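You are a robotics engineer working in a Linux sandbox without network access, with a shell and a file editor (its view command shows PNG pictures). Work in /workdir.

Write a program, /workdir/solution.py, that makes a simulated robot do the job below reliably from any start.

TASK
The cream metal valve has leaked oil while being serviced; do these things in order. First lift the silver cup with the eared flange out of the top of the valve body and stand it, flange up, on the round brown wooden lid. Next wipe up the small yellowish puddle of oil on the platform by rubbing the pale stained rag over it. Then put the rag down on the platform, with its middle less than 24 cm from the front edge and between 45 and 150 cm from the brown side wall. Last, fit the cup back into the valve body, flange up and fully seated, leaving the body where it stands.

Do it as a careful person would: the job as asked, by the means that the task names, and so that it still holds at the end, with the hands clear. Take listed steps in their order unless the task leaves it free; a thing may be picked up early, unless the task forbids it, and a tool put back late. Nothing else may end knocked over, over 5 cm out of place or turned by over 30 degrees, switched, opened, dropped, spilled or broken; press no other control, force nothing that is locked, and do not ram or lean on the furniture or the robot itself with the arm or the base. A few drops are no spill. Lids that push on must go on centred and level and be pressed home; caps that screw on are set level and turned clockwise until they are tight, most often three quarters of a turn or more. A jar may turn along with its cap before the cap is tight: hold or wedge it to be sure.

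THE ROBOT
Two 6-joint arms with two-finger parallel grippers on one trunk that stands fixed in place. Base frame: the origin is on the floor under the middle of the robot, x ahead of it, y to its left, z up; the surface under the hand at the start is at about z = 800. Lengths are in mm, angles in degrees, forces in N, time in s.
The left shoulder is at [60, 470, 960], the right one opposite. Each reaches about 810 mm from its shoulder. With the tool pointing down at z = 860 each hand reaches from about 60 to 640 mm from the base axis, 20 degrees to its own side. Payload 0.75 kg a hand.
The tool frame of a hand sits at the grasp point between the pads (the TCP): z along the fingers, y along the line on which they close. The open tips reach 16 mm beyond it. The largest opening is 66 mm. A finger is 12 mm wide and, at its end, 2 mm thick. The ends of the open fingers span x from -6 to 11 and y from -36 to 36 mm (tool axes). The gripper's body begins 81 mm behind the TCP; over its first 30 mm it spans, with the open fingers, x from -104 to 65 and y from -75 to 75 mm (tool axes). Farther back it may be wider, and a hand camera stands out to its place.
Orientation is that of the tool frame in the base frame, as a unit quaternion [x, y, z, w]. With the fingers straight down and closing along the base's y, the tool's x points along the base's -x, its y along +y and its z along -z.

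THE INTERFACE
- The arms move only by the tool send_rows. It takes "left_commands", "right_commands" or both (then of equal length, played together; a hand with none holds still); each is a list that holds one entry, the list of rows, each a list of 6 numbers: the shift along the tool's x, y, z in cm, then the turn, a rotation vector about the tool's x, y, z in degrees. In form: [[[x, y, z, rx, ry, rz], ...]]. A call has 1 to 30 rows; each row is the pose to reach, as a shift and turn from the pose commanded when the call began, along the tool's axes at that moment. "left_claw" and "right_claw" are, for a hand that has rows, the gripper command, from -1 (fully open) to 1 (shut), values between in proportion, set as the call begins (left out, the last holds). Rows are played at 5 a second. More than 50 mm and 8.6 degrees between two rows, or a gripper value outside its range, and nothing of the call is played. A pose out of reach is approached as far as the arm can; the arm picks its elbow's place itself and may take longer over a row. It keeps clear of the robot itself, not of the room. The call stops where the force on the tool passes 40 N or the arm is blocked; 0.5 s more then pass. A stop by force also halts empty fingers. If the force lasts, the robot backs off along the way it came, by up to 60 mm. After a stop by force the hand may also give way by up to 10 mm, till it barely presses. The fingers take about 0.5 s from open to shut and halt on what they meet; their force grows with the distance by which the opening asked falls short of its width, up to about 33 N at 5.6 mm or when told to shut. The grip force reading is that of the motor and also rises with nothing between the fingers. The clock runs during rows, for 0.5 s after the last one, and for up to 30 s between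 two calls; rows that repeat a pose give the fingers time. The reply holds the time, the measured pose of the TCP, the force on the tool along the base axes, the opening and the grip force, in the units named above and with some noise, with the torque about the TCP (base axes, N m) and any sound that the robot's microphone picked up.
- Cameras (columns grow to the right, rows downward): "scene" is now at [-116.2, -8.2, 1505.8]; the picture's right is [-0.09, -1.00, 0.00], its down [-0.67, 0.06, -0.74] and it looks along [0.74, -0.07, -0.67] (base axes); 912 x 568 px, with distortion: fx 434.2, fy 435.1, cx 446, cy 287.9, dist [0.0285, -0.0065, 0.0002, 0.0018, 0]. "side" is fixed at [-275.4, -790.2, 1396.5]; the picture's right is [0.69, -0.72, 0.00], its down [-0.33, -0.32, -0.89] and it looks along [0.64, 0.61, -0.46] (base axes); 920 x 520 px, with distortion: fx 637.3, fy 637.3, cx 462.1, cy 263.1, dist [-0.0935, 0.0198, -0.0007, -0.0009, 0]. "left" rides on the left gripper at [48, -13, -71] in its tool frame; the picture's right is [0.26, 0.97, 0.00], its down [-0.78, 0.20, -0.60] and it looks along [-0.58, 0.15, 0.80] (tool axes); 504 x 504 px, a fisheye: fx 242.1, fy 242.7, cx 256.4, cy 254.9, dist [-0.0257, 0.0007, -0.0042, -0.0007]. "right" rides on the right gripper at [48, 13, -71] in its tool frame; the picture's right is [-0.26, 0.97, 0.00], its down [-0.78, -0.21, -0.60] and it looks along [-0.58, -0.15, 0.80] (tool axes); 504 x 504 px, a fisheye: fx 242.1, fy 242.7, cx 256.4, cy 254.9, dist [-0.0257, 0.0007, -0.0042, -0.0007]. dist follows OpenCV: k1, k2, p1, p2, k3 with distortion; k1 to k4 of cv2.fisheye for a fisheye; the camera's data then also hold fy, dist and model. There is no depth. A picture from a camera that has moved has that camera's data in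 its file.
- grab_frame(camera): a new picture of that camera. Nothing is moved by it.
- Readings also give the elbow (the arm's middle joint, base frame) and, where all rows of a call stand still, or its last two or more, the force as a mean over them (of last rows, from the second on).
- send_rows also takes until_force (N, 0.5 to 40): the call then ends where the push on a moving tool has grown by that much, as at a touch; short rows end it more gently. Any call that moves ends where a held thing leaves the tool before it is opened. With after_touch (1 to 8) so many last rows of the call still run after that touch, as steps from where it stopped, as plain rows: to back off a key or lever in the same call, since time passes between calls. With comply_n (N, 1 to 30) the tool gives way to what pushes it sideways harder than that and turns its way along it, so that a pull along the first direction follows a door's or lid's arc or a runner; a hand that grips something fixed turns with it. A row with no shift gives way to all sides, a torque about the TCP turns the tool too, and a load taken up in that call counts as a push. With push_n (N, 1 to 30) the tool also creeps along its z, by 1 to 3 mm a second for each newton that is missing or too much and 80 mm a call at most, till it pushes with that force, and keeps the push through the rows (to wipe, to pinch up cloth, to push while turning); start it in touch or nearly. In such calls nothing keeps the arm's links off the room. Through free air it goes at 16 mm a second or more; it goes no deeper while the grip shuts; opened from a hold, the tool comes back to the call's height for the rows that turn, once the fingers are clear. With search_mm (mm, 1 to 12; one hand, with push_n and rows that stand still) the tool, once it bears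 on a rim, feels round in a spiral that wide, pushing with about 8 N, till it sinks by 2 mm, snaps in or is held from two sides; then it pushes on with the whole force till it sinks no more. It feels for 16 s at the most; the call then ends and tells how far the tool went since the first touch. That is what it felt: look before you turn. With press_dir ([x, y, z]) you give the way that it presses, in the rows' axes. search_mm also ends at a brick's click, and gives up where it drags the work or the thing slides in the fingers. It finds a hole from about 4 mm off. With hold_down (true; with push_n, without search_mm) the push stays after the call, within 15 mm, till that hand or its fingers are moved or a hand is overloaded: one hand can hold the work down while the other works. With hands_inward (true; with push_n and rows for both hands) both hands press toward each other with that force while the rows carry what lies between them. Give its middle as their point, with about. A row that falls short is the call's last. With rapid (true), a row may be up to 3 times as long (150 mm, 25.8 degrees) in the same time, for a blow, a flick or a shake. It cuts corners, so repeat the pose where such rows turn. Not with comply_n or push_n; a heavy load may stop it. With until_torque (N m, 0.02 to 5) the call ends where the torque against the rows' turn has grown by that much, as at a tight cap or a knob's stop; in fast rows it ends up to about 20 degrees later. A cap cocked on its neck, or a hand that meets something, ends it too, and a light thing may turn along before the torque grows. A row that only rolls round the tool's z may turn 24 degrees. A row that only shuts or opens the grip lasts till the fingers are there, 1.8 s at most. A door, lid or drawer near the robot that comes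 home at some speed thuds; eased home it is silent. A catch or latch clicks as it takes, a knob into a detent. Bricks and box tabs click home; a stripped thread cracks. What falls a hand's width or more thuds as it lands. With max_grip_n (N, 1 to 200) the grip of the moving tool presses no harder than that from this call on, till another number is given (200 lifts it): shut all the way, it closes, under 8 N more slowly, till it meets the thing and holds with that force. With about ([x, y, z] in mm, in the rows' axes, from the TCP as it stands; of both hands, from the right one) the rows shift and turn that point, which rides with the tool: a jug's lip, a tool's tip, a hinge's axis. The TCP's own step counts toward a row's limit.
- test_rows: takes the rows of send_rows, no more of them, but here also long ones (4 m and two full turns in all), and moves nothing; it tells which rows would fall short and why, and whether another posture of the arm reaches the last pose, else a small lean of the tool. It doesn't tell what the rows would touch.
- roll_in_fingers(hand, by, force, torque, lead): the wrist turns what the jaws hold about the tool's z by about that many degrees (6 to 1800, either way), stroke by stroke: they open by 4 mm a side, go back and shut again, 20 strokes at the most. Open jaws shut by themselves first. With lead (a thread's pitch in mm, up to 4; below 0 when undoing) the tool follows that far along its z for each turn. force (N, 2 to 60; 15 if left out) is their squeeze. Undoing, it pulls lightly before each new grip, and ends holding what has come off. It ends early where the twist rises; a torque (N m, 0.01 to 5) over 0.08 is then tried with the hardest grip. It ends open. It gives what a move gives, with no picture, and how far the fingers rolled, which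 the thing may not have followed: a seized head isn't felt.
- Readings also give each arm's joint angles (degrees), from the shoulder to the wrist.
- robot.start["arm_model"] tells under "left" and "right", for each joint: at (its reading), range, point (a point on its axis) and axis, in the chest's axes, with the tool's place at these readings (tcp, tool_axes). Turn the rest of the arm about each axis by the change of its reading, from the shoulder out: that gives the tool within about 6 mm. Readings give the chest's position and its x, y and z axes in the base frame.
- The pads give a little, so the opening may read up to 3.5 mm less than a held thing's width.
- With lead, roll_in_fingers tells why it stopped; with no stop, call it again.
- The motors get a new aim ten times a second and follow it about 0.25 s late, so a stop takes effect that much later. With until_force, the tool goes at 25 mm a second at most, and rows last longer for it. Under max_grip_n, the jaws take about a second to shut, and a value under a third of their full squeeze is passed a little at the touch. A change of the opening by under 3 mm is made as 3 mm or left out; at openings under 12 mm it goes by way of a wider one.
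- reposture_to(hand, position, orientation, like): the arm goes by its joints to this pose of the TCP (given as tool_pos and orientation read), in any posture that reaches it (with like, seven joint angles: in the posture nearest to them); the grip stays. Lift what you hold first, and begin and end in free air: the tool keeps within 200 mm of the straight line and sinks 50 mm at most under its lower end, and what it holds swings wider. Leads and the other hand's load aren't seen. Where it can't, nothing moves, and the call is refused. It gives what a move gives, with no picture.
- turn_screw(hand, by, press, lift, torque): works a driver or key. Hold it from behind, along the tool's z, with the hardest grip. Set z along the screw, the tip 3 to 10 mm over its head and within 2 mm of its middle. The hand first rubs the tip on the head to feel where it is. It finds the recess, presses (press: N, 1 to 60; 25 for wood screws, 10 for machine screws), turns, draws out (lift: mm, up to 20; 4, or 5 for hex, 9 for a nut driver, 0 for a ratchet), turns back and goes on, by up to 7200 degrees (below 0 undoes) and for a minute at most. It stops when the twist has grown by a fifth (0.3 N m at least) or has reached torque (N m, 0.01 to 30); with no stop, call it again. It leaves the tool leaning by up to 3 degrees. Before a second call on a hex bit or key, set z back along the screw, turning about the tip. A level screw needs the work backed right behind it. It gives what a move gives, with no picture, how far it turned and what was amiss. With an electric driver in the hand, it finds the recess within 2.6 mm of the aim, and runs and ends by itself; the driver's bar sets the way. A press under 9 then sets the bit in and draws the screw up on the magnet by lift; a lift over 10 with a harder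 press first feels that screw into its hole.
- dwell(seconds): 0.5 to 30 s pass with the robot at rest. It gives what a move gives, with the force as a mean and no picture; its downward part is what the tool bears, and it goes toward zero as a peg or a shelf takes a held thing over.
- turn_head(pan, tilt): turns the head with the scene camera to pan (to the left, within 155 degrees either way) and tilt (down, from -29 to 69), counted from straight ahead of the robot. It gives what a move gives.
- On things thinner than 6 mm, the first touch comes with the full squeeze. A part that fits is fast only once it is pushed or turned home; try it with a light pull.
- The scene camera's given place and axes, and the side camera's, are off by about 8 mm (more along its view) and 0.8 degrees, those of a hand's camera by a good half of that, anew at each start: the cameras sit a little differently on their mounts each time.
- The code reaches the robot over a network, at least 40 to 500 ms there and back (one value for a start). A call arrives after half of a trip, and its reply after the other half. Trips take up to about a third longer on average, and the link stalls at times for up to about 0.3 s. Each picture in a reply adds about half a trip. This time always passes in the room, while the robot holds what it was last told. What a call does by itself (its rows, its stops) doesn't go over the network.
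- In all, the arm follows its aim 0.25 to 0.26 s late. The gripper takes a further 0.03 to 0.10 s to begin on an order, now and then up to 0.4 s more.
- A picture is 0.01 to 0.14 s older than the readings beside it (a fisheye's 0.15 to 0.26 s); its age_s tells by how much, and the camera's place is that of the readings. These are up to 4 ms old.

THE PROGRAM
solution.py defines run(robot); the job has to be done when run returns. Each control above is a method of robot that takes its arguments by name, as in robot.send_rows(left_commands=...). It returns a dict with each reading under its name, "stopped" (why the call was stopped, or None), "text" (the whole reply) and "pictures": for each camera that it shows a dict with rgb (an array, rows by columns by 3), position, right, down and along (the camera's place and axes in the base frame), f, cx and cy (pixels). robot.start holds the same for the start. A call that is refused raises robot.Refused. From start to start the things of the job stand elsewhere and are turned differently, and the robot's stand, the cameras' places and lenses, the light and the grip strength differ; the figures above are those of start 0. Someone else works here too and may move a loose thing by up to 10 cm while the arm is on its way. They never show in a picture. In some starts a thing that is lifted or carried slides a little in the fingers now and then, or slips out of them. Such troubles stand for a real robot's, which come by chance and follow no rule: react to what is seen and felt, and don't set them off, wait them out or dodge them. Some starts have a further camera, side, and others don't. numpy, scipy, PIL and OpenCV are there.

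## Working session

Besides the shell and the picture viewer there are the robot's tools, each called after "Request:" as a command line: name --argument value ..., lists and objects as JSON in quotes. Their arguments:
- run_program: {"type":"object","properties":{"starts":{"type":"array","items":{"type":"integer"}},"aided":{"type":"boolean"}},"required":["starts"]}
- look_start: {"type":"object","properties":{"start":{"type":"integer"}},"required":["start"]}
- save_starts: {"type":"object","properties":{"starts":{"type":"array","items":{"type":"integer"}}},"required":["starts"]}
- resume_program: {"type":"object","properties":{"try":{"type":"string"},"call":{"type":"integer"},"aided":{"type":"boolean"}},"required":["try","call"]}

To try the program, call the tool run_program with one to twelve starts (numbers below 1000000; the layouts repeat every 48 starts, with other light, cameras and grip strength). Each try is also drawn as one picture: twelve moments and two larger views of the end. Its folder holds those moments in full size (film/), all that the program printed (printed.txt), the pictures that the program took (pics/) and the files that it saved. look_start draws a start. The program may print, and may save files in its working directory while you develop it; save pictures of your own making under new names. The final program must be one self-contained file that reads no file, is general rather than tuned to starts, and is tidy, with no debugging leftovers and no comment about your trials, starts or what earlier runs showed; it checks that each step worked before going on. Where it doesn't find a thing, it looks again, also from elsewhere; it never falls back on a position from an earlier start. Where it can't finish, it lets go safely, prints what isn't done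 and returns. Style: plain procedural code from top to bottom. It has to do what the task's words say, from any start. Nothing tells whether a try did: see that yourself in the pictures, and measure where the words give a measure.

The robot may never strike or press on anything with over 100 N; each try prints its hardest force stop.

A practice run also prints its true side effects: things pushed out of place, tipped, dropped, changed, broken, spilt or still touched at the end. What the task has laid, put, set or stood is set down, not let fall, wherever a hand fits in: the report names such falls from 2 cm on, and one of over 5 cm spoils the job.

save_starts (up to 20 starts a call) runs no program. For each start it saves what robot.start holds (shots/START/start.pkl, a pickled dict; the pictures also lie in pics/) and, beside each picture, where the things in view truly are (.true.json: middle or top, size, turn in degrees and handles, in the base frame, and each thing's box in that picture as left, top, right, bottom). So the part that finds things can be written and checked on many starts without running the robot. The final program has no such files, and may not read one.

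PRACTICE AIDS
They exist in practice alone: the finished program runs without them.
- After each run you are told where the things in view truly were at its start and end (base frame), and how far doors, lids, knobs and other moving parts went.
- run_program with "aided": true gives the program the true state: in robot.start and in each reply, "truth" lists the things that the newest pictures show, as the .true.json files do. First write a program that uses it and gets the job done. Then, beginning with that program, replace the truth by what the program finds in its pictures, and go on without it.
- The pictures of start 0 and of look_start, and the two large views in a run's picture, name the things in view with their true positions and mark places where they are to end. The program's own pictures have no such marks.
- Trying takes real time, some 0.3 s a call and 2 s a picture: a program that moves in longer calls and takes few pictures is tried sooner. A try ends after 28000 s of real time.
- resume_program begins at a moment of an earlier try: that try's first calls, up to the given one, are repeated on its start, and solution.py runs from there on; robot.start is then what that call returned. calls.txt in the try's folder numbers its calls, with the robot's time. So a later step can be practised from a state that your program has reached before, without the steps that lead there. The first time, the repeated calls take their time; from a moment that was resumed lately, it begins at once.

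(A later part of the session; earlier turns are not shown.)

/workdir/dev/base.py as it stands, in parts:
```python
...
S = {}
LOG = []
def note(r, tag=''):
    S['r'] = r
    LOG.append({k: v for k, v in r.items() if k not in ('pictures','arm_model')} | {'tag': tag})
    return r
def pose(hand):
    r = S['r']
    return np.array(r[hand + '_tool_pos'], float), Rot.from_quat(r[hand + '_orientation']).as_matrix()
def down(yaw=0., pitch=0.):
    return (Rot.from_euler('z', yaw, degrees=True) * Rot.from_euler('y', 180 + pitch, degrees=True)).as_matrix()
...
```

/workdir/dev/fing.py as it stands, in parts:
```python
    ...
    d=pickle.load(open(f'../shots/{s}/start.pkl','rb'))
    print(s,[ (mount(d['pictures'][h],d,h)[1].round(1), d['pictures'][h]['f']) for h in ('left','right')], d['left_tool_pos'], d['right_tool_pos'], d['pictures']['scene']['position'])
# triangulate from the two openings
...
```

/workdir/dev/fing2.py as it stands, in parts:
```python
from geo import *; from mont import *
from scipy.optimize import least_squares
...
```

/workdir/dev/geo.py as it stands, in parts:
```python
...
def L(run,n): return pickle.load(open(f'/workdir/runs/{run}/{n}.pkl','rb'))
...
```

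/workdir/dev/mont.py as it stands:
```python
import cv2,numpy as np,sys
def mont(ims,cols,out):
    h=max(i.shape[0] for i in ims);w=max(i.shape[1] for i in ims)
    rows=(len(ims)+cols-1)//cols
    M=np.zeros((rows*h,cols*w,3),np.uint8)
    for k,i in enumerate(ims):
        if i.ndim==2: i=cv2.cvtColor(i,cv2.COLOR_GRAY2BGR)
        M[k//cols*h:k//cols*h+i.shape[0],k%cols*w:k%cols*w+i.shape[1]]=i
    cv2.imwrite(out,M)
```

```bash
cd /workdir/dev; cat > e2.py <<'E'
def run(robot):
    note(robot.start)
    rng = np.random.default_rng(1)
    p, _ = pose('left'); R = down()
    data = [(p.copy(), R.copy(), LOG[-1])]
    def go(p1, R1, hold=2):
        nonlocal p, R
        d = R.T @ (p1 - p); w = Rot.from_matrix(R.T @ R1).as_rotvec(degrees=True)
        n = int(max(1, np.ceil(np.linalg.norm(d) / 25), np.ceil(np.linalg.norm(w) / 7), min(4, np.linalg.norm(d) / 4)))
        rows = [[float(x) for x in np.r_[d / 10 * k / n, w * k / n]] for k in range(1, n + 1)]
        note(robot.send_rows(left_commands=[rows + [rows[-1]] * hold]))
        if S['r']['stopped']: print(S['r']['text'])
        p, R = p1.copy(), R1.copy()
        data.append((p.copy(), R.copy(), LOG[-1]))
    for k in range(12):
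        c = np.array([rng.uniform(280, 470), rng.uniform(50, 350), rng.uniform(1040, 1080)])
        go(c, down(rng.uniform(-110, 40)))
        for j in range(9):
            s = rng.choice([1.5, 4, 10])
            go(p + rng.normal(size=3) * s * [1, 1, .7], Rot.from_rotvec(rng.normal(size=3) * s / 4, degrees=True).as_matrix() @ R)
        note(robot.dwell(seconds=3)); data.append((p.copy(), R.copy(), LOG[-1]))
    pickle.dump((data, robot.start['arm_model']), open('fr.pkl', 'wb'))
    print(robot.test_rows(left_commands=[[[0, 0, 0, 0, 0, 0], [90, 0, 0, 0, 0, 0]]])['text'])
E
cat base.py e2.py > ../solution.py
```

```text
(no output)
```

Request:
run_program --starts '[1,6,3]' --aided true

```text
start 1: the program ran to its end; ended at 225 s after 133 calls; force stops 0; side effects: none; picture: runs/004_start1/film.png
truly, at the start (base frame, mm): flanged cup middle [397.0, 42.0, 905.0], turned 40.0 degrees; wooden lid middle [434.0, 235.0, 819.0], turned -166.0 degrees; wiping rag middle [579.0, -278.0, 806.0], its own corners [[458.0, -193.0, 801.0], [508.0, -372.0, 801.0], [663.0, -414.0, 801.0], [610.0, -140.0, 801.0]], 78% lying open; platform front strip top [340.0, -150.0, 800.0], turned -90.0 degrees; valve body seat top [391.0, 47.0, 877.0], turned 52.0 degrees; valve body middle [396.0, 41.0, 841.0], turned 52.0 degrees
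truly, at the end (base frame, mm): flanged cup middle [397.0, 42.0, 905.0], turned 40.0 degrees; wooden lid middle [434.0, 235.0, 819.0], turned -166.0 degrees; wiping rag middle [579.0, -278.0, 806.0], its own corners [[458.0, -193.0, 801.0], [508.0, -372.0, 801.0], [663.0, -414.0, 801.0], [610.0, -140.0, 801.0]], 78% lying open; platform front strip top [340.0, -150.0, 800.0], turned -90.0 degrees; valve body seat top [391.0, 47.0, 877.0], turned 52.0 degrees; valve body middle [396.0, 41.0, 841.0], turned 52.0 degrees; flake of brake lining middle [548.0, 346.0, 801.0], turned -82.0 degrees; oily cotton waste middle [639.0, 223.0, 819.0]
left hand would fall short: row 2 (row 2: the arm is stretched; short by 461.0 mm and 0.0 degrees; no clear posture reaches the last pose from here)

start 6: the program ran to its end; ended at 220 s after 133 calls; force stops 0; side effects: none; picture: runs/004_start6/film.png
truly, at the start (base frame, mm): flanged cup middle [399.0, -34.0, 905.0], turned 161.0 degrees; wooden lid middle [282.0, 118.0, 819.0], turned 92.0 degrees; wiping rag middle [579.0, -278.0, 806.0], its own corners [[458.0, -193.0, 801.0], [508.0, -372.0, 801.0], [663.0, -414.0, 801.0], [610.0, -140.0, 801.0]], 78% lying open; platform front strip top [340.0, -150.0, 800.0], turned -90.0 degrees; valve body seat top [397.0, -42.0, 877.0], turned 173.0 degrees; valve body middle [399.0, -35.0, 841.0], turned 173.0 degrees; wire brush middle [515.0, -600.0, 820.0], turned -86.0 degrees; degreaser spray trigger middle [527.0, -766.0, 1025.0], turned to -0.0 degrees (shut 0.0, open 20.0); nut middle [614.0, -615.0, 818.0], turned -50.0 degrees
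truly, at the end (base frame, mm): flanged cup middle [399.0, -34.0, 905.0], turned 161.0 degrees; wooden lid middle [282.0, 118.0, 819.0], turned 92.0 degrees; wiping rag middle [579.0, -278.0, 806.0], its own corners [[458.0, -193.0, 801.0], [508.0, -372.0, 801.0], [663.0, -414.0, 801.0], [610.0, -140.0, 801.0]], 78% lying open; platform front strip top [340.0, -150.0, 800.0], turned -90.0 degrees; valve body seat top [397.0, -42.0, 877.0], turned 173.0 degrees; valve body middle [399.0, -35.0, 841.0], turned 173.0 degrees; flake of brake lining middle [548.0, 346.0, 801.0], turned -82.0 degrees; oily cotton waste middle [639.0, 223.0, 819.0]; wire brush middle [515.0, -600.0, 820.0], turned -86.0 degrees; degreaser spray trigger middle [527.0, -766.0, 1025.0], turned to -0.0 degrees (shut 0.0, open 20.0); nut middle [614.0, -615.0, 818.0], turned -50.0 degrees; pale cotton waste middle [616.0, 424.0, 825.0]
truly, parts that move: degreaser spray trigger turns from 0 (shut) to 20 (open) degrees: -0 at the start, -0 to -0 on the way, -0 at the end
left hand would fall short: row 2 (row 2: the arm is stretched; short by 461.0 mm and 0.0 degrees; no clear posture reaches the last pose from here)

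start 3: the program ran to its end; ended at 245 s after 133 calls; force stops 0; side effects: none; picture: runs/004_start3/film.png
truly, at the start (base frame, mm): flanged cup middle [389.0, -17.0, 905.0], turned 1.0 degrees; wooden lid middle [459.0, 219.0, 819.0], turned -128.0 degrees; wiping rag middle [579.0, -278.0, 806.0], its own corners [[458.0, -194.0, 801.0], [508.0, -372.0, 801.0], [663.0, -414.0, 801.0], [610.0, -140.0, 801.0]], 78% lying open; platform front strip top [340.0, -150.0, 800.0], turned -90.0 degrees; valve body seat top [388.0, -9.0, 877.0], turned 13.0 degrees; valve body middle [389.0, -17.0, 841.0], turned 13.0 degrees
truly, at the end (base frame, mm): flanged cup middle [389.0, -17.0, 905.0], turned 1.0 degrees; wooden lid middle [459.0, 219.0, 819.0], turned -128.0 degrees; wiping rag middle [579.0, -278.0, 806.0], its own corners [[458.0, -194.0, 801.0], [508.0, -372.0, 801.0], [663.0, -414.0, 801.0], [610.0, -140.0, 801.0]], 78% lying open; platform front strip top [340.0, -150.0, 800.0], turned -90.0 degrees; valve body seat top [388.0, -9.0, 877.0], turned 13.0 degrees; valve body middle [389.0, -17.0, 841.0], turned 13.0 degrees; flake of brake lining middle [548.0, 345.0, 801.0], turned -82.0 degrees; oily cotton waste middle [639.0, 223.0, 819.0]
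left hand would fall short: row 2 (row 2: the arm is stretched; short by 462.0 mm and 0.0 degrees; no clear posture reaches the last pose from here)
```

```bash
cd /workdir/dev; cat > fr.py <<'E'
from geo import *
import matplotlib; matplotlib.use('Agg'); import matplotlib.pyplot as plt
J6=[0,1,3,4,5,6]
def fk(m,q):
    R=np.eye(3); t=np.zeros(3); ax=[];pt=[]
    for k,j in enumerate(J6):
        a=np.array(m['axis'][j]); a=a/np.linalg.norm(a); p=np.array(m['point'][j]); ax.append(R@a); pt.append(R@p+t)
        r=Rot.from_rotvec(a*(q[k]-m['at'][j]),degrees=True).as_matrix()
        t=t+R@(p-r@p); R=R@r
    tcp=R@np.array(m['tcp'])+t; ax=np.array(ax)
    J=np.vstack([np.cross(ax,tcp-np.array(pt)).T*np.pi/180,ax.T])
    return tcp+[0,0,960], R@Rot.from_matrix(np.array(m['tool_axes']).T).as_matrix(), J
def ik(m,q,p,R):
    q=np.array(q,float)
    for _ in range(6):
        p0,R0,J=fk(m,q); q+=np.linalg.solve(J,np.r_[p-p0,Rot.from_matrix(R@R0.T).as_rotvec(degrees=True)])
    return q
if __name__=='__main__':
  fig,ax=plt.subplots(6,6,figsize=(18,14))
  for si,s in enumerate([1,6,3]):
    data,am=L(f'004_start{s}','fr'); m=am['left']
    E=[];Q=[];C=[];TQ=[];err=[]
    for p,R,r in data:
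        q=np.array(r['left_joint angles'])[J6]; pm=np.array(r['left_tool_pos']); Rm=Rot.from_quat(r['left_orientation']).as_matrix()
        p0,R0,J=fk(m,q); err.append(p0-pm)
        q=ik(m,q,pm,Rm); c=ik(m,q,p,R); Q.append(q);C.append(c)
        TQ.append(J[:3].T@np.array(r['left_contact_force'])*180/np.pi/1000+J[3:].T@np.array(r['left_torque']))
    Q=np.array(Q);C=np.array(C);TQ=np.array(TQ);E=C-Q
    print(np.mean(err,0),np.std(err,0))
    dQ=np.r_[np.zeros((1,6)),np.diff(Q,axis=0)]
    for j in range(6):
        ax[2*si,j].scatter(np.clip(dQ[:,j],-2,2),E[:,j],s=8,c=Q[:,1]); ax[2*si+1,j].scatter(TQ[:,j],E[:,j],s=8,c=Q[:,1])
  plt.tight_layout(); plt.savefig('m.png',dpi=90)
E
python3 fr.py
```

```text
Traceback (most recent call last):
  File "/workdir/dev/fr.py", line 2, in <module>
    import matplotlib; matplotlib.use('Agg'); import matplotlib.pyplot as plt
    ^^^^^^^^^^^^^^^^^
ModuleNotFoundError: No module named 'matplotlib'
```

View /workdir/dev/m.png

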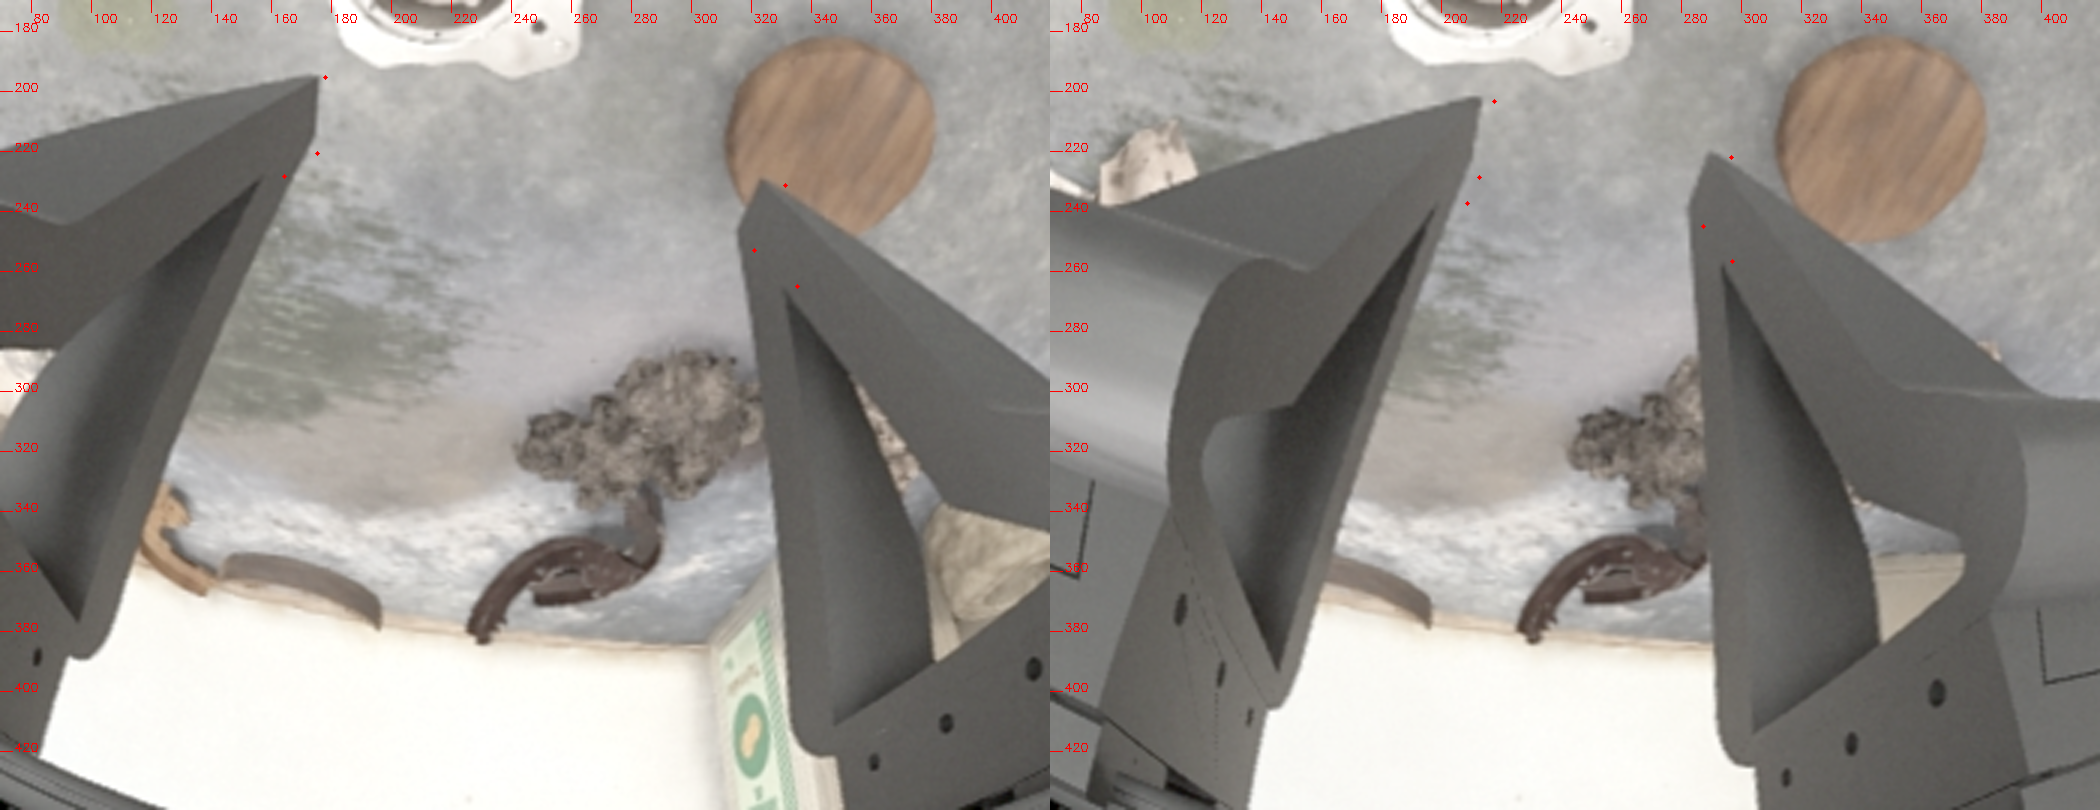

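```bash
cd /workdir/dev; cat >> mont.py <<'E'
def scat(x,y,c=None,w=270,h=190):
    im=np.full((h,w,3),255,np.uint8); x=np.array(x);y=np.array(y)
    X=lambda v:int(10+(v-x.min())/(np.ptp(x)+1e-9)*(w-20)); Y=lambda v:int(h-15-(v-y.min())/(np.ptp(y)+1e-9)*(h-30))
    cv2.line(im,(X(0),0),(X(0),h),(200,)*3); cv2.line(im,(0,Y(0)),(w,Y(0)),(200,)*3)
    c=np.zeros(len(x)) if c is None else (c-np.min(c))/np.ptp(c)
    for a,b,k in zip(x,y,c): cv2.circle(im,(X(a),Y(b)),2,(int(255*(1-k)),0,int(255*k)),-1)
    cv2.putText(im,'x %.2f..%.2f y %.2f..%.2f'%(x.min(),x.max(),y.min(),y.max()),(3,11),0,.4,(0,0,0)); cv2.rectangle(im,(0,0),(w,h),(0,0,0))
    return im
E
python3 - <<'E'
s=open('fr.py').read()
s=s.replace("import matplotlib; matplotlib.use('Agg'); import matplotlib.pyplot as plt","from mont import *").replace("fig,ax=plt.subplots(6,6,figsize=(18,14))","ims=[]")
s=s[:s.index("    for j in range(6):\n        ax[2")]+"    ims+=[scat(np.clip(dQ[:,j],-2,2),E[:,j],Q[:,1]) for j in range(6)]+[scat(TQ[:,j],E[:,j],Q[:,1]) for j in range(6)]\n  mont(ims,6,'m.png')\n"
open('fr.py','w').write(s)
E
python3 fr.py
```

```text
[-0.00280585  0.01470521  0.05278848] [0.22053589 0.24641896 0.29908752]
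[ 0.02028528 -0.00587155 -0.01446463] [0.22199463 0.22527648 0.2794357 ]
[ 0.01924668 -0.05341739 -0.00832438] [0.23998188 0.21084326 0.27759223]
```

View /workdir/dev/m.png

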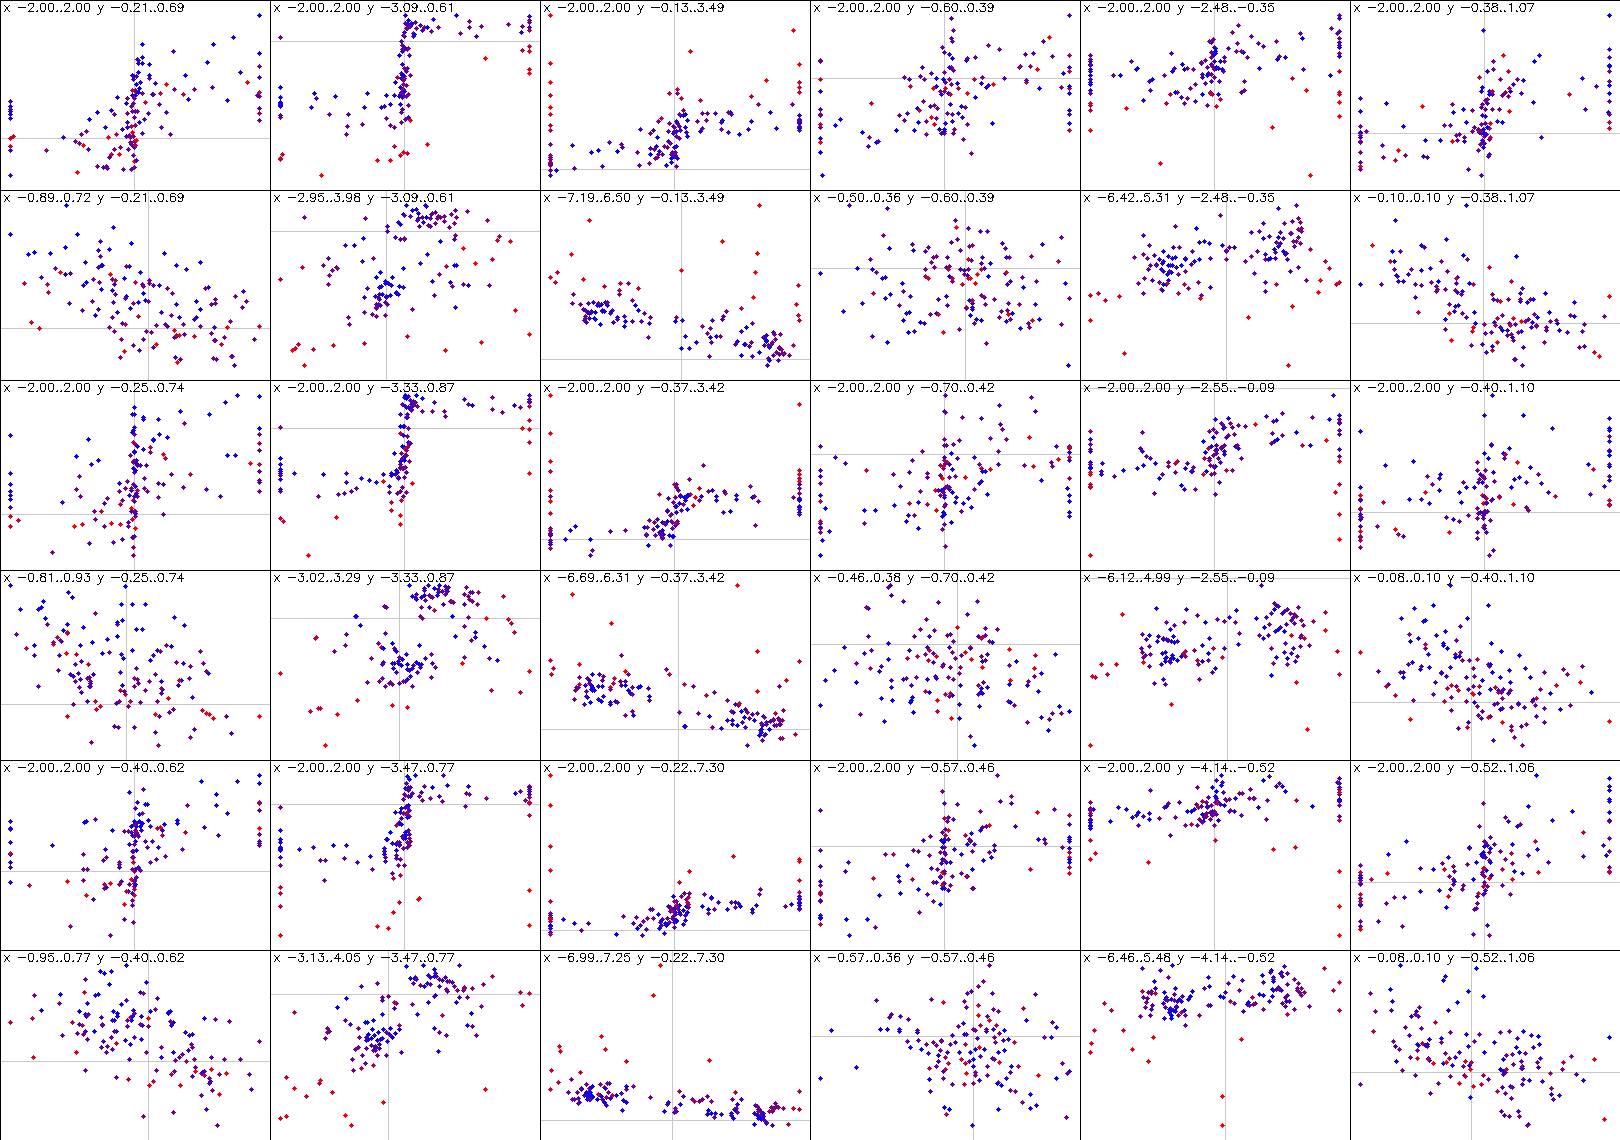

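```bash
cd /workdir/dev; cat > fr2.py <<'E'
from fr import *
from scipy.optimize import least_squares
np.set_printoptions(suppress=True,linewidth=200)
ims=[]
for si,s in enumerate([1,6,3]):
    data,am=L(f'004_start{s}','fr'); m=am['left']
    Q=[];PM=[]
    for p,R,r in data:
        q=np.array(r['left_joint angles'])[J6]; pm=np.array(r['left_tool_pos']); Rm=Rot.from_quat(r['left_orientation']).as_matrix()
        Q.append((q+ik(m,q,pm,Rm))/2); PM.append(pm)
    Q=np.array(Q); PM=np.array(PM); dQ=np.r_[np.zeros((1,6)),np.diff(Q,axis=0)]; rad=np.hypot(PM[:,0]-60,PM[:,1]-470)
    def EE(x):
        D=Rot.from_rotvec(x[3:],degrees=True).as_matrix(); p0=data[0][0]
        return np.array([ik(m,q,p0+x[:3]+D@(p-p0),D@R)-q for q,(p,R,r) in zip(Q,data)])
    def res(x,pr=False):
        E=EE(x); out=[]
        for j in range(6):
            k=np.abs(dQ[:,j])>.4; sg=np.sign(dQ[k,j]); u=(rad[k]-450)/100
            A=np.c_[np.ones(k.sum()),sg,u,u*sg] if j in(1,) else np.c_[np.ones(k.sum()),sg] if j in (2,4) else sg[:,None]
            c=np.linalg.lstsq(A,E[k,j],rcond=None)[0]; out+=list(E[k,j]-A@c)
            if pr: print(j,c.round(2),np.std(E[k,j]-A@c).round(2))
        return np.array(out)
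    o=least_squares(res,np.zeros(6)+.01,diff_step=1e-2,max_nfev=5,loss='soft_l1',f_scale=.2); print(o.x.round(2)); res(o.x,True); E=EE(o.x); print('E0',E[0].round(2))
    print('dwell',dQ[11::11].round(2)[:4])
    ims+=[scat(np.clip(dQ[:,j],-2,2),E[:,j],rad) for j in range(6)]
mont(ims,6,'m.png')
E
python3 fr2.py
```

```text
[ 0.14 -0.08  0.09  0.05  0.16 -0.24]
0 [0.14] 0.15
1 [-0.6   1.07 -0.51  0.16] 0.34
2 [0.46 0.35] 0.42
3 [0.11] 0.18
4 [-0.82  0.17] 0.26
5 [0.23] 0.19
E0 [-0.09 -0.46  0.69  0.15 -0.82 -0.29]
dwell [[ 0.06  0.05 -0.1   0.01 -0.03 -0.04]
 [-0.02 -0.08  0.07  0.   -0.04  0.04]
 [-0.1  -0.08  0.07  0.07 -0.01 -0.05]
 [ 0.02  0.05 -0.17 -0.07  0.03 -0.02]]
[ 0.17 -0.06  0.12 -0.07  0.15 -0.2 ]
0 [0.12] 0.19
1 [-0.5   1.1  -0.58  0.1 ] 0.38
2 [0.46 0.33] 0.53
3 [0.13] 0.19
4 [-0.87  0.24] 0.33
5 [0.16] 0.23
E0 [-0.09 -0.69  1.13  0.17 -1.1  -0.26]
dwell [[ 0.07  0.05 -0.15 -0.05  0.05 -0.04]
 [-0.07 -0.21  0.22  0.02 -0.14 -0.02]
 [-0.07 -0.08  0.08 -0.   -0.04 -0.01]
 [ 0.02  0.01 -0.16 -0.06 -0.    0.02]]
[ 0.11 -0.05  0.07  0.09  0.17 -0.27]
0 [0.12] 0.16
1 [-0.59  0.89 -0.72  0.07] 0.48
2 [0.57 0.34] 0.89
3 [0.14] 0.18
4 [-1.    0.18] 0.43
5 [0.24] 0.25
E0 [-0.12 -0.62  1.01  0.22 -1.08 -0.32]
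dwell [[ 0.05  0.04 -0.23 -0.03  0.09  0.  ]
 [-0.06 -0.09  0.09 -0.    0.01 -0.01]
 [-0.01 -0.12  0.15 -0.02 -0.14 -0.01]
 [ 0.01  0.   -0.15 -0.02 -0.06  0.01]]
```

View /workdir/dev/m.png

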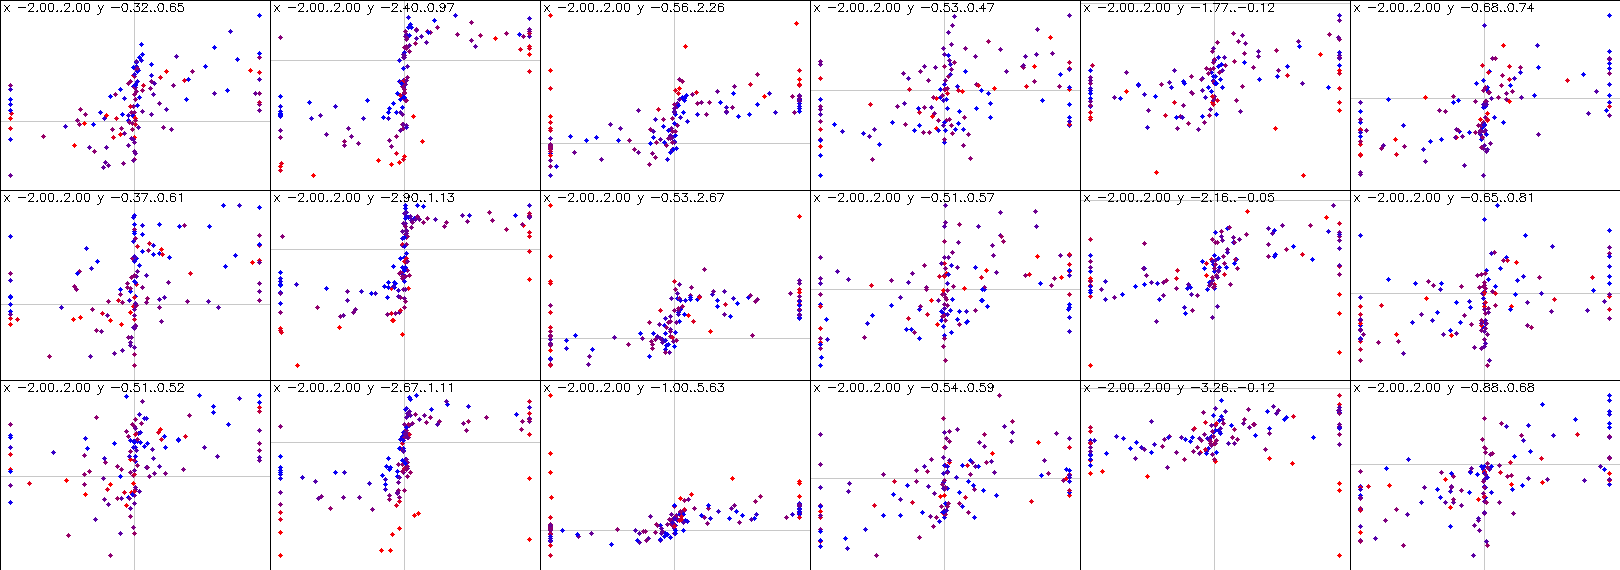

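```bash
cd /workdir/dev; sed -i 's/o=least_squares(res,np.zeros(6)+.01,diff_step=1e-2,max_nfev=5,/o=least_squares(res,np.zeros(6),max_nfev=15,x_scale=[5,5,5,1,1,1],/' fr2.py; python3 fr2.py | grep -v '^ \[' 
```

```text
[ 0.61  0.38  4.7  -0.44 -0.38 -0.04]
0 [0.16] 0.11
1 [-1.1   1.08 -0.42  0.19] 0.33
2 [0.33 0.39] 0.36
3 [0.12] 0.13
4 [-0.88  0.19] 0.24
5 [0.22] 0.17
E0 [-0.07 -0.93  0.5  -0.08 -0.86 -0.09]
dwell [[ 0.06  0.05 -0.1   0.01 -0.03 -0.04]
[-1.58  2.56 12.94 -0.55 -0.41  0.02]
0 [0.17] 0.1
1 [-1.44  1.13 -0.22  0.23] 0.37
2 [-0.53  0.4 ] 0.43
3 [0.14] 0.12
4 [0.4  0.27] 0.3
5 [0.14] 0.17
E0 [ 0.06 -1.35 -0.29 -0.11  0.28  0.02]
dwell [[ 0.07  0.05 -0.15 -0.05  0.05 -0.04]
[-1.12  1.95 12.43 -0.38 -0.28  0.  ]
0 [0.16] 0.11
1 [-1.24  0.98 -0.21  0.27] 0.33
2 [-0.67  0.48] 0.38
3 [0.16] 0.13
4 [0.39 0.23] 0.25
5 [0.21] 0.19
E0 [-0.04 -1.11 -0.61  0.04  0.4  -0.  ]
dwell [[ 0.05  0.04 -0.23 -0.03  0.09  0.  ]
```

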